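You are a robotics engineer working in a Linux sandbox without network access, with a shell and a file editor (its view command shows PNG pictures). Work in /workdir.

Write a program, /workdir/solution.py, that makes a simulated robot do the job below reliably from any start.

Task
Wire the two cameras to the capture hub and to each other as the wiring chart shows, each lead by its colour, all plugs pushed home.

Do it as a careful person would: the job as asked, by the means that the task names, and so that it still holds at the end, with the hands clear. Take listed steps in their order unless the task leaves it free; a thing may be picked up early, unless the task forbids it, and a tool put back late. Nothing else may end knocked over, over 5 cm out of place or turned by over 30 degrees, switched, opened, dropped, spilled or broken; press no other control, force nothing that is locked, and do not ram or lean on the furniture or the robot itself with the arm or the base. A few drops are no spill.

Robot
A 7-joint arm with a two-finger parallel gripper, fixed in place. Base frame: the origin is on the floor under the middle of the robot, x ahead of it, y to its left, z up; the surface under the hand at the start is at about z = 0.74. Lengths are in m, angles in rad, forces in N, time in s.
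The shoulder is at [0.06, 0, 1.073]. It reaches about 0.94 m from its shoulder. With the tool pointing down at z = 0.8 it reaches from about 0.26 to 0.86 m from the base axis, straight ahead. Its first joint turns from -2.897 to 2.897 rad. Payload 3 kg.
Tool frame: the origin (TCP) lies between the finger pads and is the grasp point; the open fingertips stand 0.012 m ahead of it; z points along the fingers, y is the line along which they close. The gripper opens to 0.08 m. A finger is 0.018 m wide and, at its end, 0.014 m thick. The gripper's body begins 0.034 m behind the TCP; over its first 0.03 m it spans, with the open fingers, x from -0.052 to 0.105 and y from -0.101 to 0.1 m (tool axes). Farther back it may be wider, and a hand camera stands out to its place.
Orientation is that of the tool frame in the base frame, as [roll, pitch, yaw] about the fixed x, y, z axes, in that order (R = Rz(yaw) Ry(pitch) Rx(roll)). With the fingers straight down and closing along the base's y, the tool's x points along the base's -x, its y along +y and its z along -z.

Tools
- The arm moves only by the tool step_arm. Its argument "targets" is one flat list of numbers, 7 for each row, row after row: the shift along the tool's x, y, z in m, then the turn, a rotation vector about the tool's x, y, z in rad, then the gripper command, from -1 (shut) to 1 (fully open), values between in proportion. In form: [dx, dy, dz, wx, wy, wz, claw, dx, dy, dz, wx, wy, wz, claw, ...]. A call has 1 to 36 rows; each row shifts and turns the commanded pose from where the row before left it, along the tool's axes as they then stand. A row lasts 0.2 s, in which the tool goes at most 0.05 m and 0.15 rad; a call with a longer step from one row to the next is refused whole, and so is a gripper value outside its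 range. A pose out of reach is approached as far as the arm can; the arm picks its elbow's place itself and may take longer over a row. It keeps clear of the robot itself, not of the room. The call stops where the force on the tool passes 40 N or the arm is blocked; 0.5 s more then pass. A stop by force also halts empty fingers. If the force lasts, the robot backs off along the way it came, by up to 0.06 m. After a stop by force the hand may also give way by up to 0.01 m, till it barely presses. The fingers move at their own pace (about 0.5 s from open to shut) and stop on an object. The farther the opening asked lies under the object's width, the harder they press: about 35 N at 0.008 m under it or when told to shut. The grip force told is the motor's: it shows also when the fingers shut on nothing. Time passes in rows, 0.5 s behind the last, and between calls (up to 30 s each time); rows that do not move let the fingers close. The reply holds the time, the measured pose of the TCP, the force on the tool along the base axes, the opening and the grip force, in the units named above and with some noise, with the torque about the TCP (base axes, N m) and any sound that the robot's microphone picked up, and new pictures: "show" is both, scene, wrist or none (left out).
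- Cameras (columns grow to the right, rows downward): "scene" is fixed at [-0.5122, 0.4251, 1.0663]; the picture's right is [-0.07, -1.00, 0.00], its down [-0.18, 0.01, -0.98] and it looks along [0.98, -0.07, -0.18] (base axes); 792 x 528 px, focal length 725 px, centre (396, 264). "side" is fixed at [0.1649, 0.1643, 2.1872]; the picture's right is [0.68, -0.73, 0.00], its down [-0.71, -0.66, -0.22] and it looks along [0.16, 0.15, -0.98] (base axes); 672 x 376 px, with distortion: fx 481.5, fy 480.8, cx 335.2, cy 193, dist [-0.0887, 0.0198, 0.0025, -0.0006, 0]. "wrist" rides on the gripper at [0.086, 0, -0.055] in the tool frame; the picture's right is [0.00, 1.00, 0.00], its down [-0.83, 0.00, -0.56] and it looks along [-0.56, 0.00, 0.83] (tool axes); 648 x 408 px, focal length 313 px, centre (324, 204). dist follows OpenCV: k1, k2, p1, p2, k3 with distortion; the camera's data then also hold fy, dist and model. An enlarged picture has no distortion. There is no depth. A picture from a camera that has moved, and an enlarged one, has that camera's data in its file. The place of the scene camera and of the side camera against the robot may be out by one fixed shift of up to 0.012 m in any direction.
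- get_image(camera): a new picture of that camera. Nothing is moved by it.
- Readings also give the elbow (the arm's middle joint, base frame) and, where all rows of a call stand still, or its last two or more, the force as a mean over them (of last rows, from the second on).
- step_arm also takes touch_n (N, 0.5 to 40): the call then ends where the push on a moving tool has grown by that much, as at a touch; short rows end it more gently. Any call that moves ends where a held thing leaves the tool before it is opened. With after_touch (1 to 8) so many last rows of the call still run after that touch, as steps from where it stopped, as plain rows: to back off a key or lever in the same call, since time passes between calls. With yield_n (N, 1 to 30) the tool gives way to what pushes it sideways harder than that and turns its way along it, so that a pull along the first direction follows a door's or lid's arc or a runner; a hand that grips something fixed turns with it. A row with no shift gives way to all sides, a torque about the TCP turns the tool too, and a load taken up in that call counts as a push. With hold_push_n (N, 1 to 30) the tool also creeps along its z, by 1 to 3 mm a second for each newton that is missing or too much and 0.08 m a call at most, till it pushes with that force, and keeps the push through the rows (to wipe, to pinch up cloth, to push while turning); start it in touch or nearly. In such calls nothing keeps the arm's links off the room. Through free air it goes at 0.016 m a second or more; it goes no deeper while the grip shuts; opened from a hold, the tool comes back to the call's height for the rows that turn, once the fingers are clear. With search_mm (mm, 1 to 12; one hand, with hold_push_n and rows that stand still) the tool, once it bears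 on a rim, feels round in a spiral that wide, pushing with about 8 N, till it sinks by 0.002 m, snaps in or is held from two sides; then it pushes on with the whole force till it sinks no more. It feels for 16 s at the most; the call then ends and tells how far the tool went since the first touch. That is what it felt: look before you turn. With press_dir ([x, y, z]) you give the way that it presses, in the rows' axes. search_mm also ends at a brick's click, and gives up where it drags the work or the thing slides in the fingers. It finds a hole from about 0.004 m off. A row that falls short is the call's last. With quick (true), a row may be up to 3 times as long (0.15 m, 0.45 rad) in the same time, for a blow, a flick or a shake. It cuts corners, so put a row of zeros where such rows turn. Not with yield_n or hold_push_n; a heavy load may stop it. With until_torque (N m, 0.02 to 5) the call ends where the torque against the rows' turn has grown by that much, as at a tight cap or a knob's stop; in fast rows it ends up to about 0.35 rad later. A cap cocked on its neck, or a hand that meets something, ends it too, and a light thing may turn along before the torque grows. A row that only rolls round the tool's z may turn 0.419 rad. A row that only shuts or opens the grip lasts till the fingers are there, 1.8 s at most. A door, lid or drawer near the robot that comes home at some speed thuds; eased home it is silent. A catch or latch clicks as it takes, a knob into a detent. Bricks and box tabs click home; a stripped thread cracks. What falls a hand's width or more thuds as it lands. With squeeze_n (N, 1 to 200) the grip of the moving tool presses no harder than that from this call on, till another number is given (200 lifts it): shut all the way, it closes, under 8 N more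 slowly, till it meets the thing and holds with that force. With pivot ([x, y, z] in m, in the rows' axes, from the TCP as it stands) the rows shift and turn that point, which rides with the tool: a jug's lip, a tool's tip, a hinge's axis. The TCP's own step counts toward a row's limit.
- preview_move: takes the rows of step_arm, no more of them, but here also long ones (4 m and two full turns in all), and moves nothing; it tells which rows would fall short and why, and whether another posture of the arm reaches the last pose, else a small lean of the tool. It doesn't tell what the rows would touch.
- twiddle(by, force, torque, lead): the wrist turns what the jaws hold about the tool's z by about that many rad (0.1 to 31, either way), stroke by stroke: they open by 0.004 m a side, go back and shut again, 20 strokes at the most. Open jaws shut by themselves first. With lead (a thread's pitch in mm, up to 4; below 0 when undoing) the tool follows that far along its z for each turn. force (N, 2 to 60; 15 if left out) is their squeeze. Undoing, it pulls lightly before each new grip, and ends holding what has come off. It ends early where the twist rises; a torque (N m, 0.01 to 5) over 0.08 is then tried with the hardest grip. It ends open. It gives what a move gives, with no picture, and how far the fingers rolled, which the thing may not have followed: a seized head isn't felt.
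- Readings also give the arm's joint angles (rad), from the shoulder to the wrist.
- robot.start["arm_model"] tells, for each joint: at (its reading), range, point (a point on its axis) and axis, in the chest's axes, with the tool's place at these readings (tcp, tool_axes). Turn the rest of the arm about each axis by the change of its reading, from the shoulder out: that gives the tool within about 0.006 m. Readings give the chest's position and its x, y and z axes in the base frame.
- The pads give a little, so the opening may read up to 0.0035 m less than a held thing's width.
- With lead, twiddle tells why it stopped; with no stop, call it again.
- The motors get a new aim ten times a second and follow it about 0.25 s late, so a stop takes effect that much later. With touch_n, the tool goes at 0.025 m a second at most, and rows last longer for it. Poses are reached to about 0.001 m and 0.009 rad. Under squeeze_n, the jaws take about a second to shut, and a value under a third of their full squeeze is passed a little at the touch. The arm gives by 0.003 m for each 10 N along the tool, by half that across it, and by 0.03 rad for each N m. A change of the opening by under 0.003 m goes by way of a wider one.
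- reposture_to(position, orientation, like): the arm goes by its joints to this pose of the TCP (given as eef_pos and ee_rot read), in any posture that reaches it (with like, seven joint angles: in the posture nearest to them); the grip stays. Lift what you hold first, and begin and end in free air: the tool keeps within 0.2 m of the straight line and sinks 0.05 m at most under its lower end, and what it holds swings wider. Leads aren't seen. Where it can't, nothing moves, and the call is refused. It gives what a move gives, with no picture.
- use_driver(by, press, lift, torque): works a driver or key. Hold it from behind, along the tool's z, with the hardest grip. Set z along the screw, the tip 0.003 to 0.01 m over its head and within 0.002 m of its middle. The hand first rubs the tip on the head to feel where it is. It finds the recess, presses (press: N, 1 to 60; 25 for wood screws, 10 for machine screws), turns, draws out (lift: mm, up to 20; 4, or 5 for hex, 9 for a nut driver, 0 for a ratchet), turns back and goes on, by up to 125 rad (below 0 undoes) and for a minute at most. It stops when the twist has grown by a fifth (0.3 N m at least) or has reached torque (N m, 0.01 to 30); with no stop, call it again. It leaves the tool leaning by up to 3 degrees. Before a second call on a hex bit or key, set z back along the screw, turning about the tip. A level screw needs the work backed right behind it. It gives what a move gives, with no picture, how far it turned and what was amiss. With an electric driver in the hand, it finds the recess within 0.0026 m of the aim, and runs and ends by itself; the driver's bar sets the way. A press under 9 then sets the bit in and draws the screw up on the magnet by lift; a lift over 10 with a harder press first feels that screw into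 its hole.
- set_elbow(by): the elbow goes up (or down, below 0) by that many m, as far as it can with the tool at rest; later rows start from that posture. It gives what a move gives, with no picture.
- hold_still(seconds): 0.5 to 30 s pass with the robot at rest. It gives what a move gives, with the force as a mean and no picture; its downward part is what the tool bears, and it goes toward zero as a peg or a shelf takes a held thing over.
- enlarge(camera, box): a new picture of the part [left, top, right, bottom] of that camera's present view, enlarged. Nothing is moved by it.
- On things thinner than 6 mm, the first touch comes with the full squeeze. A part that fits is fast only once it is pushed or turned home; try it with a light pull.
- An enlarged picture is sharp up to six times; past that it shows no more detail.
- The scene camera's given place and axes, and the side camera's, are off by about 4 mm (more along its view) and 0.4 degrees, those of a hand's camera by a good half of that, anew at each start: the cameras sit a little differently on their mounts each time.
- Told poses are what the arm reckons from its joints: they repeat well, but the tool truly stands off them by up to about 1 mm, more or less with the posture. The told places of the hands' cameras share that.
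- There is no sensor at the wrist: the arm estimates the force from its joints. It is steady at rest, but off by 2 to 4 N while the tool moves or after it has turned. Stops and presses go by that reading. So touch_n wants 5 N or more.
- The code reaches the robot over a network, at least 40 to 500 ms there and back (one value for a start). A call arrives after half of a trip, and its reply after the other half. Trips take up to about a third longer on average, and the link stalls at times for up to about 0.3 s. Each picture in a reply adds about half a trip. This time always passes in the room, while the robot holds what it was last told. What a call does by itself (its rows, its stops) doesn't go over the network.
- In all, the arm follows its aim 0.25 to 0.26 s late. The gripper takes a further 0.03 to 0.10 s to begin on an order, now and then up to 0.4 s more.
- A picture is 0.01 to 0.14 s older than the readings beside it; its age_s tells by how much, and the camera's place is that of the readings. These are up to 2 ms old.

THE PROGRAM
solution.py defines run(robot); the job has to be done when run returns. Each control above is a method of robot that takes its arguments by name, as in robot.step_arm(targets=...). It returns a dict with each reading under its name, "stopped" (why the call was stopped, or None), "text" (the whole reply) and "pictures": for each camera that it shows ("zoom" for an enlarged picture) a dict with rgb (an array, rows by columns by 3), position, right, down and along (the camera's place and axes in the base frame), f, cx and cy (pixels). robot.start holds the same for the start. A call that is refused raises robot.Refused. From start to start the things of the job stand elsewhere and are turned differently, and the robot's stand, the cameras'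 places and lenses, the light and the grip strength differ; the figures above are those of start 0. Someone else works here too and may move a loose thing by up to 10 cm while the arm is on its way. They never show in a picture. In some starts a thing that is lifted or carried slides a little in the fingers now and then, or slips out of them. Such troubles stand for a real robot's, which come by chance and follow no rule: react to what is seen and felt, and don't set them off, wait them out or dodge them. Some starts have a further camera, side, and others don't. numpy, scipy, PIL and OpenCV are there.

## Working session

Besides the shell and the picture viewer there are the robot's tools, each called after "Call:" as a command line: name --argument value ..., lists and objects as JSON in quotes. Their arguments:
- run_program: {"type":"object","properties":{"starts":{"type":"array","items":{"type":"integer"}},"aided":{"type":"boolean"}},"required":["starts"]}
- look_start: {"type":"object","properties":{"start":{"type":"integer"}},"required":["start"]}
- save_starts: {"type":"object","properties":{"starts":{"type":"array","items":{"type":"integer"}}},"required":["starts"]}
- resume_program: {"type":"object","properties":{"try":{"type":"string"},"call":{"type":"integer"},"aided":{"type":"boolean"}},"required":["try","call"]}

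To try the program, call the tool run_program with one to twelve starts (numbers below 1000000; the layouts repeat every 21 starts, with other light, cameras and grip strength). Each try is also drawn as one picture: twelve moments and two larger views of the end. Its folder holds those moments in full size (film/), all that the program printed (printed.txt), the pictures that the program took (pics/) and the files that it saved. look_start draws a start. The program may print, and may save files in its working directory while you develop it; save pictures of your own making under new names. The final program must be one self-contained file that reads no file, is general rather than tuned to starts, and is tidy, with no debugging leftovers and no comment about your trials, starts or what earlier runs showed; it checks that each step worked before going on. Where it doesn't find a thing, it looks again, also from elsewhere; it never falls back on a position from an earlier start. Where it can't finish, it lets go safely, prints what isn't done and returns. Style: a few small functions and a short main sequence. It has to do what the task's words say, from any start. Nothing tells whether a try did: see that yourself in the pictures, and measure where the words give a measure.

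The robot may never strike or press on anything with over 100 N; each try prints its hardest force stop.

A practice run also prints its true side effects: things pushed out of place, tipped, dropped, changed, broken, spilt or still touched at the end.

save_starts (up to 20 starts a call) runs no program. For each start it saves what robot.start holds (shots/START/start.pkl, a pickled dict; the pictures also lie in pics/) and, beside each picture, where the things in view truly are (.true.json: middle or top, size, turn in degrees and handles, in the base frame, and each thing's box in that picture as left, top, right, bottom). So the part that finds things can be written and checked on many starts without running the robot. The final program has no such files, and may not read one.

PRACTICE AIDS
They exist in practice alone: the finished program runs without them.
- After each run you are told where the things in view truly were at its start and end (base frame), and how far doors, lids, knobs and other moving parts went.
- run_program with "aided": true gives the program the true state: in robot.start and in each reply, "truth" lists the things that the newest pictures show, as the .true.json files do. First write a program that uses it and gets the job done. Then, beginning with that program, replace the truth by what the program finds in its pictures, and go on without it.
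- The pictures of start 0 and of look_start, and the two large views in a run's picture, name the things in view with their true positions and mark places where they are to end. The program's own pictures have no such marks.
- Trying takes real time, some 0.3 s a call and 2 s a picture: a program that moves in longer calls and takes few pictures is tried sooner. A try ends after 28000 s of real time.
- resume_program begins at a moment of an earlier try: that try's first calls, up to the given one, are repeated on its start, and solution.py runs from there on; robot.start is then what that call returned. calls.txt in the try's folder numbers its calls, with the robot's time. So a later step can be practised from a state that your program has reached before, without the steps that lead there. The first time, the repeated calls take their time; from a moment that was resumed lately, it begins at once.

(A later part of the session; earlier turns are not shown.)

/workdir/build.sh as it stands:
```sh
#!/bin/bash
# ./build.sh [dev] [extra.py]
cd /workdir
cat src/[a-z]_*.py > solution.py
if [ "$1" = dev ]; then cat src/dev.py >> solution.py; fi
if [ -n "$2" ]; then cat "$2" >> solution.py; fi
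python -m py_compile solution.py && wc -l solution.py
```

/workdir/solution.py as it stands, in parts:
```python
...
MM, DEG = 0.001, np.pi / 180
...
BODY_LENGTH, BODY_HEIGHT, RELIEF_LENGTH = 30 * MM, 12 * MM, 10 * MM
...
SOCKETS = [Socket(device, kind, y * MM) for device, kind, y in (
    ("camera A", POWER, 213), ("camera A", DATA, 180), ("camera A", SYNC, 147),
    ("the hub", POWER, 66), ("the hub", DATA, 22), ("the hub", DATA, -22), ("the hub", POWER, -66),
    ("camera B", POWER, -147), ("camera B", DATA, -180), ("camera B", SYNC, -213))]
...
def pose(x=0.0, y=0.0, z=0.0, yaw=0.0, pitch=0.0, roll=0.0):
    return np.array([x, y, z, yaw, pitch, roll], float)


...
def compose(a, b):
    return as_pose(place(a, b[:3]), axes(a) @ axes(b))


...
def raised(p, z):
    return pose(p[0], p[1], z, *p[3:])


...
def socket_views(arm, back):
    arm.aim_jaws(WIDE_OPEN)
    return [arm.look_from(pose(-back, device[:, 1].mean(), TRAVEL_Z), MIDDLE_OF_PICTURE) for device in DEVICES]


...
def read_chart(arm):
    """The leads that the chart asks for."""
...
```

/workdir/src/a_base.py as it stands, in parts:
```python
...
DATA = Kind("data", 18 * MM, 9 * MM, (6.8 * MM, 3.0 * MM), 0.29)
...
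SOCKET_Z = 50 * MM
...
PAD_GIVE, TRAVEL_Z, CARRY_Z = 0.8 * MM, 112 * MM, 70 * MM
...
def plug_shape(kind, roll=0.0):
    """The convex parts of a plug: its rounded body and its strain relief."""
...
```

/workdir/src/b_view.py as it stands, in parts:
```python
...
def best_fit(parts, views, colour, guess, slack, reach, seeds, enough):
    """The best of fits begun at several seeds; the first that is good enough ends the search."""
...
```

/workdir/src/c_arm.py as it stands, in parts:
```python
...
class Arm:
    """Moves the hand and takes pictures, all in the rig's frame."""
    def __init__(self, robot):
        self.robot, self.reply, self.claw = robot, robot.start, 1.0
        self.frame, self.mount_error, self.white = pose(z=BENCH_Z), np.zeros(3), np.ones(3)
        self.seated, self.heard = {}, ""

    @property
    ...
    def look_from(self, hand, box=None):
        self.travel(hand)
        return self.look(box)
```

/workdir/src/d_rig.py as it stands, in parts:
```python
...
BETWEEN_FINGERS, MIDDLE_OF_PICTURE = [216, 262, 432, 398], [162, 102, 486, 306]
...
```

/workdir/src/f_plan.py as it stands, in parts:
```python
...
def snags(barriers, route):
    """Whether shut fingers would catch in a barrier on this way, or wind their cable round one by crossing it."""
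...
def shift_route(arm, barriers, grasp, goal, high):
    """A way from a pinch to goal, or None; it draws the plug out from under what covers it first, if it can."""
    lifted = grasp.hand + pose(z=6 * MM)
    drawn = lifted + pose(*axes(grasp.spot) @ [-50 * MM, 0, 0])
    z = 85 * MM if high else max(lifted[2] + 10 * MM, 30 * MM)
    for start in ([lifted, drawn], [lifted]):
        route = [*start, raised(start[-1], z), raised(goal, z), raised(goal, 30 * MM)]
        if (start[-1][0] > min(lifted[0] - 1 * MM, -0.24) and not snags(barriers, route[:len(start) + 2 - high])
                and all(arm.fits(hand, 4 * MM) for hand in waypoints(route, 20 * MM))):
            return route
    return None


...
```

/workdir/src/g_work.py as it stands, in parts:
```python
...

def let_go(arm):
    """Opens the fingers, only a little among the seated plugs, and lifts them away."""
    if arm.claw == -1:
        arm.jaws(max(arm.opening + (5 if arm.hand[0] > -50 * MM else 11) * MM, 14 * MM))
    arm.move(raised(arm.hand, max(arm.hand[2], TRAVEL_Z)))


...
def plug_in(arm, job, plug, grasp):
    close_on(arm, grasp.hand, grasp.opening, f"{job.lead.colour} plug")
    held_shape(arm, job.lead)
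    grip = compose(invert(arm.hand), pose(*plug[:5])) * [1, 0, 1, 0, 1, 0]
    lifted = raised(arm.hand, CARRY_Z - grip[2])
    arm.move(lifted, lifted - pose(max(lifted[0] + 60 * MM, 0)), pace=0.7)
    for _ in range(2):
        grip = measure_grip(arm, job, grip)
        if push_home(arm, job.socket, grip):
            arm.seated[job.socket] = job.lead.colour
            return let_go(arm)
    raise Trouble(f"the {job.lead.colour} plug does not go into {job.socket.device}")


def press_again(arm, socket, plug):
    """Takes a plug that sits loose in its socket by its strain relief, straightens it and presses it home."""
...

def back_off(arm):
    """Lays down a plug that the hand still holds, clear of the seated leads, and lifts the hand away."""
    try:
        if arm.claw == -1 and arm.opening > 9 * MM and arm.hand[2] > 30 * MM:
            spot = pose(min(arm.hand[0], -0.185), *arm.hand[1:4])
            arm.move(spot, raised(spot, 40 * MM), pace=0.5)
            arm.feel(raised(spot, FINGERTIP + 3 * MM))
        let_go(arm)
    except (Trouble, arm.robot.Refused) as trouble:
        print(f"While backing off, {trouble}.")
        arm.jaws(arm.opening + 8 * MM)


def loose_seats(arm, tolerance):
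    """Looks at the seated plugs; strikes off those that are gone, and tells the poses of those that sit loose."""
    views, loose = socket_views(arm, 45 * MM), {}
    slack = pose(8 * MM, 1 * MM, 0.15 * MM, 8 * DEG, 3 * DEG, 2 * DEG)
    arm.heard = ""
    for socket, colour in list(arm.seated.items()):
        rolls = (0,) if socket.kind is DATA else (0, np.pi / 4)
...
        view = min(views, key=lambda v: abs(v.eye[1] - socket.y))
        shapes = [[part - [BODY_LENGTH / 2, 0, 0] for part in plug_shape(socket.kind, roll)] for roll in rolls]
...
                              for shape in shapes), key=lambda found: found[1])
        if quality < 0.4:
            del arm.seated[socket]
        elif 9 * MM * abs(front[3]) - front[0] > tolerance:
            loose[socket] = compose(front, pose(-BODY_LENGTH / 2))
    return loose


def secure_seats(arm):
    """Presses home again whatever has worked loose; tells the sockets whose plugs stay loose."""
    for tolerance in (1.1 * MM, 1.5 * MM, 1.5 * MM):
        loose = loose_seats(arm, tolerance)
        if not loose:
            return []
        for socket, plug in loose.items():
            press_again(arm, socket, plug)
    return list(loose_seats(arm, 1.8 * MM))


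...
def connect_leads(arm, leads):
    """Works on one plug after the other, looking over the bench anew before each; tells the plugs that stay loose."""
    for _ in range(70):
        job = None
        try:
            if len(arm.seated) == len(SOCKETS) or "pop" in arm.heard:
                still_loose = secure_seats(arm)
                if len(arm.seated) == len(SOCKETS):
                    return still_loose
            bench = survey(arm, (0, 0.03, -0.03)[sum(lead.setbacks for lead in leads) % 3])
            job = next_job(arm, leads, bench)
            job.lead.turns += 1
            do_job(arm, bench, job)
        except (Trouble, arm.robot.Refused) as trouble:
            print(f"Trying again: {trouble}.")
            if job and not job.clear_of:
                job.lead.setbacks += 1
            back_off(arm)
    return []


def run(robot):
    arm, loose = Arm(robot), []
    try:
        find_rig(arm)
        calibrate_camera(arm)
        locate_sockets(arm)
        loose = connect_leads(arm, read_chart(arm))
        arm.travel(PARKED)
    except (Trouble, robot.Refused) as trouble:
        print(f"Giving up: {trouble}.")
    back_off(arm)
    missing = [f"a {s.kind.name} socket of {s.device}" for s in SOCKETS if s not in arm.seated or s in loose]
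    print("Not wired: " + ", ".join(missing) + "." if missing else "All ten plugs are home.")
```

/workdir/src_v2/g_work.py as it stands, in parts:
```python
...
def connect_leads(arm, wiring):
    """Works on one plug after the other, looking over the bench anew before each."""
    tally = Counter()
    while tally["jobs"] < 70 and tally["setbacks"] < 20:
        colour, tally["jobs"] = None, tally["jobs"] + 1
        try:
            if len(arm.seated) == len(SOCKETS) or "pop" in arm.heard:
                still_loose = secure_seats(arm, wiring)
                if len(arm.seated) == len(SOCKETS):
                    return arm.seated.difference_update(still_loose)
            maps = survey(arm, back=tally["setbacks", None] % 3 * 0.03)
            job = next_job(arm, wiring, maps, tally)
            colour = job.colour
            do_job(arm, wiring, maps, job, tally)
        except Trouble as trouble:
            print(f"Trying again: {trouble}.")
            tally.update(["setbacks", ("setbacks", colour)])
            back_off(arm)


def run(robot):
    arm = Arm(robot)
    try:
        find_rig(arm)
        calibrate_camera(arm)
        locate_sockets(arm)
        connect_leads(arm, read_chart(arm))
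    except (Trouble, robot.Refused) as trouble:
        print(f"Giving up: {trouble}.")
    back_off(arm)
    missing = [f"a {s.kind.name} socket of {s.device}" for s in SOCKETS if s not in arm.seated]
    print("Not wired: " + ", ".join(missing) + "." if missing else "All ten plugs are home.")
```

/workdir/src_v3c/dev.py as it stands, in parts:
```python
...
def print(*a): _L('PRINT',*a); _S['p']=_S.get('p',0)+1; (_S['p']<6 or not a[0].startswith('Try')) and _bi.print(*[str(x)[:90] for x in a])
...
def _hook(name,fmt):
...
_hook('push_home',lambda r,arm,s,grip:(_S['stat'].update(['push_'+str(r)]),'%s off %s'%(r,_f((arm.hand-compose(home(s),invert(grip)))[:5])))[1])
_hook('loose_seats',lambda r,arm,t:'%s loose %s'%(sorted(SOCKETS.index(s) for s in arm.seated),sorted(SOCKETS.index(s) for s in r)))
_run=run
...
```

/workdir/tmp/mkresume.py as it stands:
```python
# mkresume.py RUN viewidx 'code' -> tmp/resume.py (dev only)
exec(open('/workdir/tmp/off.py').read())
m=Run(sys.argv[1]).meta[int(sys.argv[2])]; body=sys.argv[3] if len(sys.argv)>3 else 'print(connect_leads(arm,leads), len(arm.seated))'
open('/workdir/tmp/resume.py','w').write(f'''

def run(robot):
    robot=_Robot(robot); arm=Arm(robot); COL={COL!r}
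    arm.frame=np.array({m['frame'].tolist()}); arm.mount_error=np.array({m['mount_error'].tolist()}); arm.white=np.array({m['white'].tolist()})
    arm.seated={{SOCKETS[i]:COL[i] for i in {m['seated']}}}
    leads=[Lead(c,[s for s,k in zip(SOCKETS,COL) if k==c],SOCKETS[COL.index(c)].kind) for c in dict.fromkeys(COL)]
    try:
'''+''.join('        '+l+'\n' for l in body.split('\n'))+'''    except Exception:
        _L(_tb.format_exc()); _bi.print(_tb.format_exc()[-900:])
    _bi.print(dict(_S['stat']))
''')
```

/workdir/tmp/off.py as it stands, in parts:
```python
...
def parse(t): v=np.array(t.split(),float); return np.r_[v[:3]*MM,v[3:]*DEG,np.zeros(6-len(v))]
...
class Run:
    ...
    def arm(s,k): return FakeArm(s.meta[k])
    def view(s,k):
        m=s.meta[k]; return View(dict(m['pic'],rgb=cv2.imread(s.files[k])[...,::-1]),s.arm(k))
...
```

View /workdir/tmp/a.png

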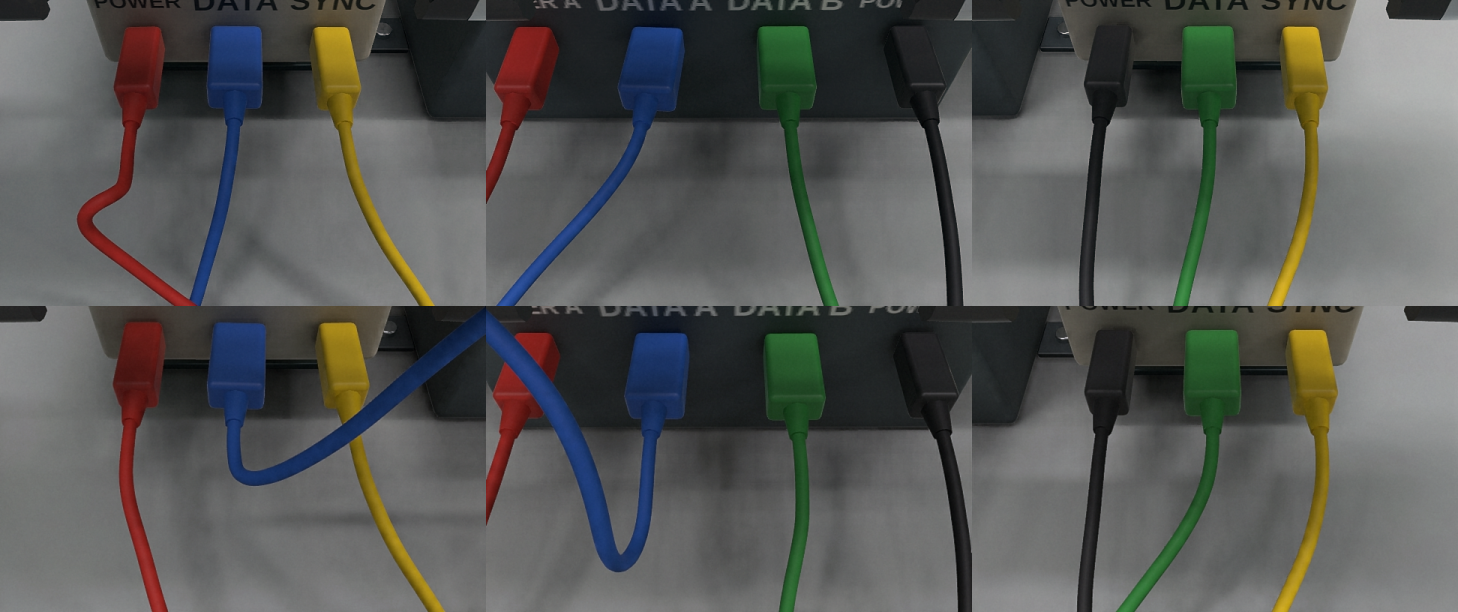

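```bash
cd /workdir && python - <<'EOF'
p='src/g_work.py'; s=open(p).read()
def rep(a,b):
    global s
    assert s.count(a)==1,a
    s=s.replace(a,b)
rep('''def loose_seats(arm, tolerance):
    """Looks at the seated plugs; strikes off those that are gone, and tells the poses of those that sit loose."""
    views, loose = socket_views(arm, 45 * MM), {}
    slack = pose(8 * MM, 1 * MM, 0.15 * MM, 8 * DEG, 3 * DEG, 2 * DEG)
    arm.heard = ""
''','''def check_seats(arm, tolerance):
    """Looks at the seated plugs; strikes off those that are gone, and notes the poses of those that sit loose."""
    views = socket_views(arm, 45 * MM)
    slack = pose(8 * MM, 1 * MM, 0.15 * MM, 8 * DEG, 3 * DEG, 2 * DEG)
    arm.loose, arm.heard = {}, ""
''')
rep('''            loose[socket] = compose(front, pose(-BODY_LENGTH / 2))
    return loose
''','''            arm.loose[socket] = compose(front, pose(-BODY_LENGTH / 2))
''')
rep('''    """Presses home again whatever has worked loose; tells the sockets whose plugs stay loose."""
    for tolerance in (1.1 * MM, 1.5 * MM, 1.5 * MM):
        loose = loose_seats(arm, tolerance)
        if not loose:
            return []
        for socket, plug in loose.items():
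            press_again(arm, socket, plug)
    return list(loose_seats(arm, 1.8 * MM))
''','''    """Presses home again whatever has worked loose."""
    check_seats(arm, 1.1 * MM)
    for tolerance in (1.5 * MM, 1.5 * MM, 1.8 * MM):
        if not arm.loose:
            return
        for socket, plug in arm.loose.items():
            press_again(arm, socket, plug)
        check_seats(arm, tolerance)
''')
rep('''    """Works on one plug after the other, looking over the bench anew before each; tells the plugs that stay loose."""''',
    '''    """Works on one plug after the other, looking over the bench anew before each."""''')
rep('''                still_loose = secure_seats(arm)
                if len(arm.seated) == len(SOCKETS):
                    return still_loose
''','''                secure_seats(arm)
            if len(arm.seated) == len(SOCKETS):
                return
''')
rep('''            back_off(arm)
    return []
''','''            back_off(arm)
''')
rep('''    arm, loose = Arm(robot), []''','''    arm = Arm(robot)''')
rep('''        loose = connect_leads(arm, read_chart(arm))''','''        connect_leads(arm, read_chart(arm))''')
rep('''if s not in arm.seated or s in loose]''','''if s not in arm.seated or s in arm.loose]''')
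rep('''            return let_go(arm)
''','''            let_go(arm)
            return
''')
open(p,'w').write(s)
p='src/c_arm.py'; s=open(p).read()
rep('''        self.seated, self.heard = {}, ""
''','''        self.seated, self.loose = {}, {}  # by socket: the colour of its plug; the plug's pose if it is not quite home
        self.heard = ""
''')
open(p,'w').write(s)
p='src/f_plan.py'; s=open(p).read()
rep('''    for start in ([lifted, drawn], [lifted]):
        route = [*start, raised(start[-1], z), raised(goal, z), raised(goal, 30 * MM)]
        if (start[-1][0] > min(lifted[0] - 1 * MM, -0.24) and not snags(barriers, route[:len(start) + 2 - high])
''','''    for low in ([lifted, drawn], [lifted]):
        route = [*low, raised(low[-1], z), raised(goal, z), raised(goal, 30 * MM)]
        if (low[-1][0] > min(lifted[0] - 1 * MM, -0.24) and not snags(barriers, route[:len(low) + 2 - high])
''')
open(p,'w').write(s)
p='src/dev.py'; s=open(p).read()
rep("_hook('loose_seats',lambda r,arm,t:'%s loose %s'%(sorted(SOCKETS.index(s) for s in arm.seated),sorted(SOCKETS.index(s) for s in r)))",
    "_hook('check_seats',lambda r,arm,t:'%s loose %s'%(sorted(SOCKETS.index(s) for s in arm.seated),sorted(SOCKETS.index(s) for s in arm.loose)))")
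open(p,'w').write(s)
EOF
./build.sh; awk 'length>120{print FILENAME": "FNR": "length}' solution.py; python -m pyflakes solution.py 2>&1 | head -3
python - <<'EOF'
import ast,re
s=open('/workdir/solution.py').read(); t=ast.parse(s)
names=set()
for n in ast.walk(t):
    if isinstance(n,(ast.FunctionDef,ast.ClassDef)): names.add(n.name)
    if isinstance(n,(ast.Import,ast.ImportFrom)): names|={a.asname or a.name for a in n.names}
for n in t.body:
    if isinstance(n,ast.Assign): names|={x.id for tg in n.targets for x in ast.walk(tg) if isinstance(x,ast.Name)}
print('unused:',[n for n in names if len(re.findall(r'\b%s\b'%n,s))<2])
F=[(n.end_lineno-n.lineno+1,n.name) for n in ast.walk(t) if isinstance(n,ast.FunctionDef)]
print(len(F),sorted(F)[-6:])
for f in ast.walk(t):
    if isinstance(f,ast.FunctionDef):
        st={x.id for x in ast.walk(f) if isinstance(x,ast.Name) and isinstance(x.ctx,ast.Store)}|{a.arg for a in f.args.args}
        ld={x.id for x in ast.walk(f) if isinstance(x,ast.Name) and isinstance(x.ctx,ast.Load)}
        if st-ld-{'_','self'}: print(f.name,st-ld-{'_','self'})
print(re.findall(r'open\(|truth|pickle|imwrite|sleep',s))
EOF
tail -62 solution.py
```

```text
1047 solution.py
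python3.13: No module named pyflakes
unused: ['run']
104 [(16, 'measure_grip'), (17, 'tints'), (18, 'connect_leads'), (19, 'plan_shift'), (20, 'silhouette'), (28, 'fit')]
[]
            press_again(arm, socket, plug)
        check_seats(arm, tolerance)


def can_be_taken(views, job, plug):
    """Whether a plug that is due lies free, and flat if its tip is flat."""
    lead = job.lead
    if plug is None or job.clear_of or lead.setbacks > 1 or lead.kind is DATA and abs(plug[5]) > 30 * DEG:
        return False
    return lead.shifts > 3 or not is_covered(views, lead, plug)


def do_job(arm, bench, job):
    """Plugs in the job's plug if it can be taken where it lies, else shifts it."""
    lead = job.lead
    rough = far_end(bench, job) if job.plug is None else job.plug
    views = close_views(arm, rough)
    plug = None if job.plug is None else measure_plug(views, lead, rough)
    if plug is None and job.plug is not None and lead.setbacks < 1:
        raise Trouble(f"the {lead.colour} plug is not where it was seen")
    grasps = body_grasps(arm, plug, job.socket) if can_be_taken(views, job, plug) else []
    grasp = freest(grasps, views, lead, 2 + lead.shifts / 2)
    if grasp:
        plug_in(arm, job, plug, grasp)
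    else:
        shift_plug(arm, bench, views, job, rough if plug is None else plug)
    lead.shifts, lead.setbacks = 0 if grasp or job.clear_of else lead.shifts + 1, 0


def connect_leads(arm, leads):
    """Works on one plug after the other, looking over the bench anew before each."""
    for _ in range(70):
        job = None
        try:
            if len(arm.seated) == len(SOCKETS) or "pop" in arm.heard:
                secure_seats(arm)
            if len(arm.seated) == len(SOCKETS):
                return
            bench = survey(arm, (0, 0.03, -0.03)[sum(lead.setbacks for lead in leads) % 3])
            job = next_job(arm, leads, bench)
            job.lead.turns += 1
            do_job(arm, bench, job)
        except (Trouble, arm.robot.Refused) as trouble:
            print(f"Trying again: {trouble}.")
            if job and not job.clear_of:
                job.lead.setbacks += 1
            back_off(arm)


def run(robot):
    arm = Arm(robot)
    try:
        find_rig(arm)
        calibrate_camera(arm)
        locate_sockets(arm)
        connect_leads(arm, read_chart(arm))
        arm.travel(PARKED)
    except (Trouble, robot.Refused) as trouble:
        print(f"Giving up: {trouble}.")
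    back_off(arm)
    missing = [f"a {s.kind.name} socket of {s.device}" for s in SOCKETS if s not in arm.seated or s in arm.loose]
    print("Not wired: " + ", ".join(missing) + "." if missing else "All ten plugs are home.")
```

```bash
cd /workdir && python - <<'EOF'
p='src/g_work.py'; s=open(p).read()
old=s[s.index('def check_seats'):s.index('def secure_seats')]
new='''def measure_seat(view, socket, colour):
    """The pose of the front of the plug that sits in a socket, or None."""
    rolls = (0,) if socket.kind is DATA else (0, np.pi / 4)
    shapes = [[part - [BODY_LENGTH / 2, 0, 0] for part in plug_shape(socket.kind, roll)] for roll in rolls]
    seeds = [pose(x * MM, 0, 0, yaw) for x, yaw in product((0, -4, -8), (0, 0.15, -0.15))]
    slack = pose(8 * MM, 1 * MM, 0.15 * MM, 8 * DEG, 3 * DEG, 2 * DEG)
    front, quality = max((best_fit(shape, [view], colour, pose(0, socket.y, SOCKET_Z), slack, 3 * MM, seeds, 0.75)
                          for shape in shapes), key=lambda found: found[1])
    return front if quality > 0.4 else None


def check_seats(arm, tolerance):
    """Looks at the seated plugs; strikes off those that are gone, and notes the poses of those that sit loose."""
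    views = socket_views(arm, 45 * MM)
    arm.loose, arm.heard = {}, ""
    for socket, colour in list(arm.seated.items()):
        front = measure_seat(min(views, key=lambda view: abs(view.eye[1] - socket.y)), socket, colour)
        if front is None:
            aside = pose(-30 * MM, socket.y - 25 * MM * np.sign(socket.y), TRAVEL_Z)
            front = measure_seat(arm.look_from(aside, MIDDLE_OF_PICTURE), socket, colour)
        if front is None:
            del arm.seated[socket]
        elif 9 * MM * abs(front[3]) - front[0] > tolerance:
            arm.loose[socket] = compose(front, pose(-BODY_LENGTH / 2))


'''
open(p,'w').write(s.replace(old,new))
EOF
tmp/lg.sh 026_start142 'loose_seats' | head -1
python tmp/mkresume.py 026_start142 111 'arm.seated={SOCKETS[i]:COL[i] for i in (0,1,2,3,4,5,6,7,8,9)}
for s in SOCKETS:
    f=measure_seat(arm.look_from(pose(-30*MM,s.y-25*MM*np.sign(s.y),TRAVEL_Z),MIDDLE_OF_PICTURE),s,arm.seated[s]) if arm.aim_jaws(WIDE_OPEN) is None else 0
    _bi.print(SOCKETS.index(s),_f(f))
secure_seats(arm); _bi.print(sorted(SOCKETS.index(s) for s in arm.seated),arm.loose)' && ./build.sh dev tmp/resume.py
```

```text
 481.1 c321 v114 loose_seats [2, 3, 4, 5, 8, 9] loose [4]
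1152 solution.py
```

Call:
resume_program --try "026_start142" --call 315 --aided true

```text
start 142: the program ran to its end; ended at 535 s after 47 calls; force stops 0; side effects: none; picture: runs/027_start142/film.png
truly, at the start (base frame, m): red lead middle [0.101, 0.636, 0.744]; red plug middle [0.138, 0.733, 0.746], turned -48.0 degrees; red plug middle [0.2, 0.664, 0.746], turned -47.0 degrees; blue lead middle [0.186, 0.618, 0.743]; blue plug middle [0.187, 0.728, 0.746], turned -31.0 degrees; blue plug middle [0.282, 0.672, 0.746], turned -31.0 degrees; yellow lead middle [0.373, 0.448, 0.743]; yellow plug middle [0.31, 0.616, 0.746], turned -30.0 degrees; yellow plug middle [0.55, 0.48, 0.746], turned -30.0 degrees; green lead middle [0.583, 0.27, 0.743]; green plug middle [0.551, 0.375, 0.746], turned -13.0 degrees; green plug middle [0.658, 0.35, 0.746], turned -13.0 degrees; black lead middle [0.727, 0.265, 0.743]; black plug middle [0.783, 0.352, 0.746], turned -60.0 degrees; black plug middle [0.83, 0.272, 0.746], turned -60.0 degrees
truly, at the end (base frame, m): red lead middle [0.296, 0.595, 0.76]; red plug middle [0.228, 0.71, 0.746], turned 3.0 degrees; red plug middle [0.42, 0.626, 0.79], turned -45.0 degrees; blue lead middle [0.333, 0.599, 0.758]; blue plug middle [0.373, 0.686, 0.746], turned -66.0 degrees; blue plug middle [0.451, 0.595, 0.791], turned -45.0 degrees; yellow lead middle [0.43, 0.493, 0.759]; yellow plug middle [0.364, 0.685, 0.79], turned -44.0 degrees; yellow plug middle [0.619, 0.43, 0.79], turned -45.0 degrees; green lead middle [0.475, 0.445, 0.774]; green plug middle [0.482, 0.564, 0.79], turned -45.0 degrees; green plug middle [0.594, 0.452, 0.79], turned -45.0 degrees; black lead middle [0.727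, 0.265, 0.743]; black plug middle [0.783, 0.352, 0.746], turned -60.0 degrees; black plug middle [0.83, 0.272, 0.746], turned -60.0 degrees; wiring chart middle [0.684, 0.731, 0.873], turned -44.0 degrees
0 None
1 None
2 [-0.2 146.8 50.0 1.5 -0.2 0.1]
3 [0.3 66.2 50.0 -0.4 -0.0 -0.0]
4 [-0.6 22.6 50.0 -7.3 -0.0 -0.0]
5 [0.4 -22.0 50.0 0.3 -0.1 0.0]
6 None
7 None
8 [0.7 -179.8 50.0 0.0 0.1 0.0]
9 [-0.0 -213.1 50.0 0.5 -0.1 -0.0]
[2, 3, 4, 5, 8, 9] {}
{'again': 1}
```

```bash
cd /workdir && ./build.sh && awk 'length>120{print FNR": "length}' solution.py && grep -c 'DEV HOOKS' solution.py; rm -rf src_v3d && cp -r src src_v3d && cp solution.py final_v3d.py && md5sum solution.py
```

```text
1055 solution.py
0
96ac9c8c59a666b9aab383834bb1be49  solution.py
```

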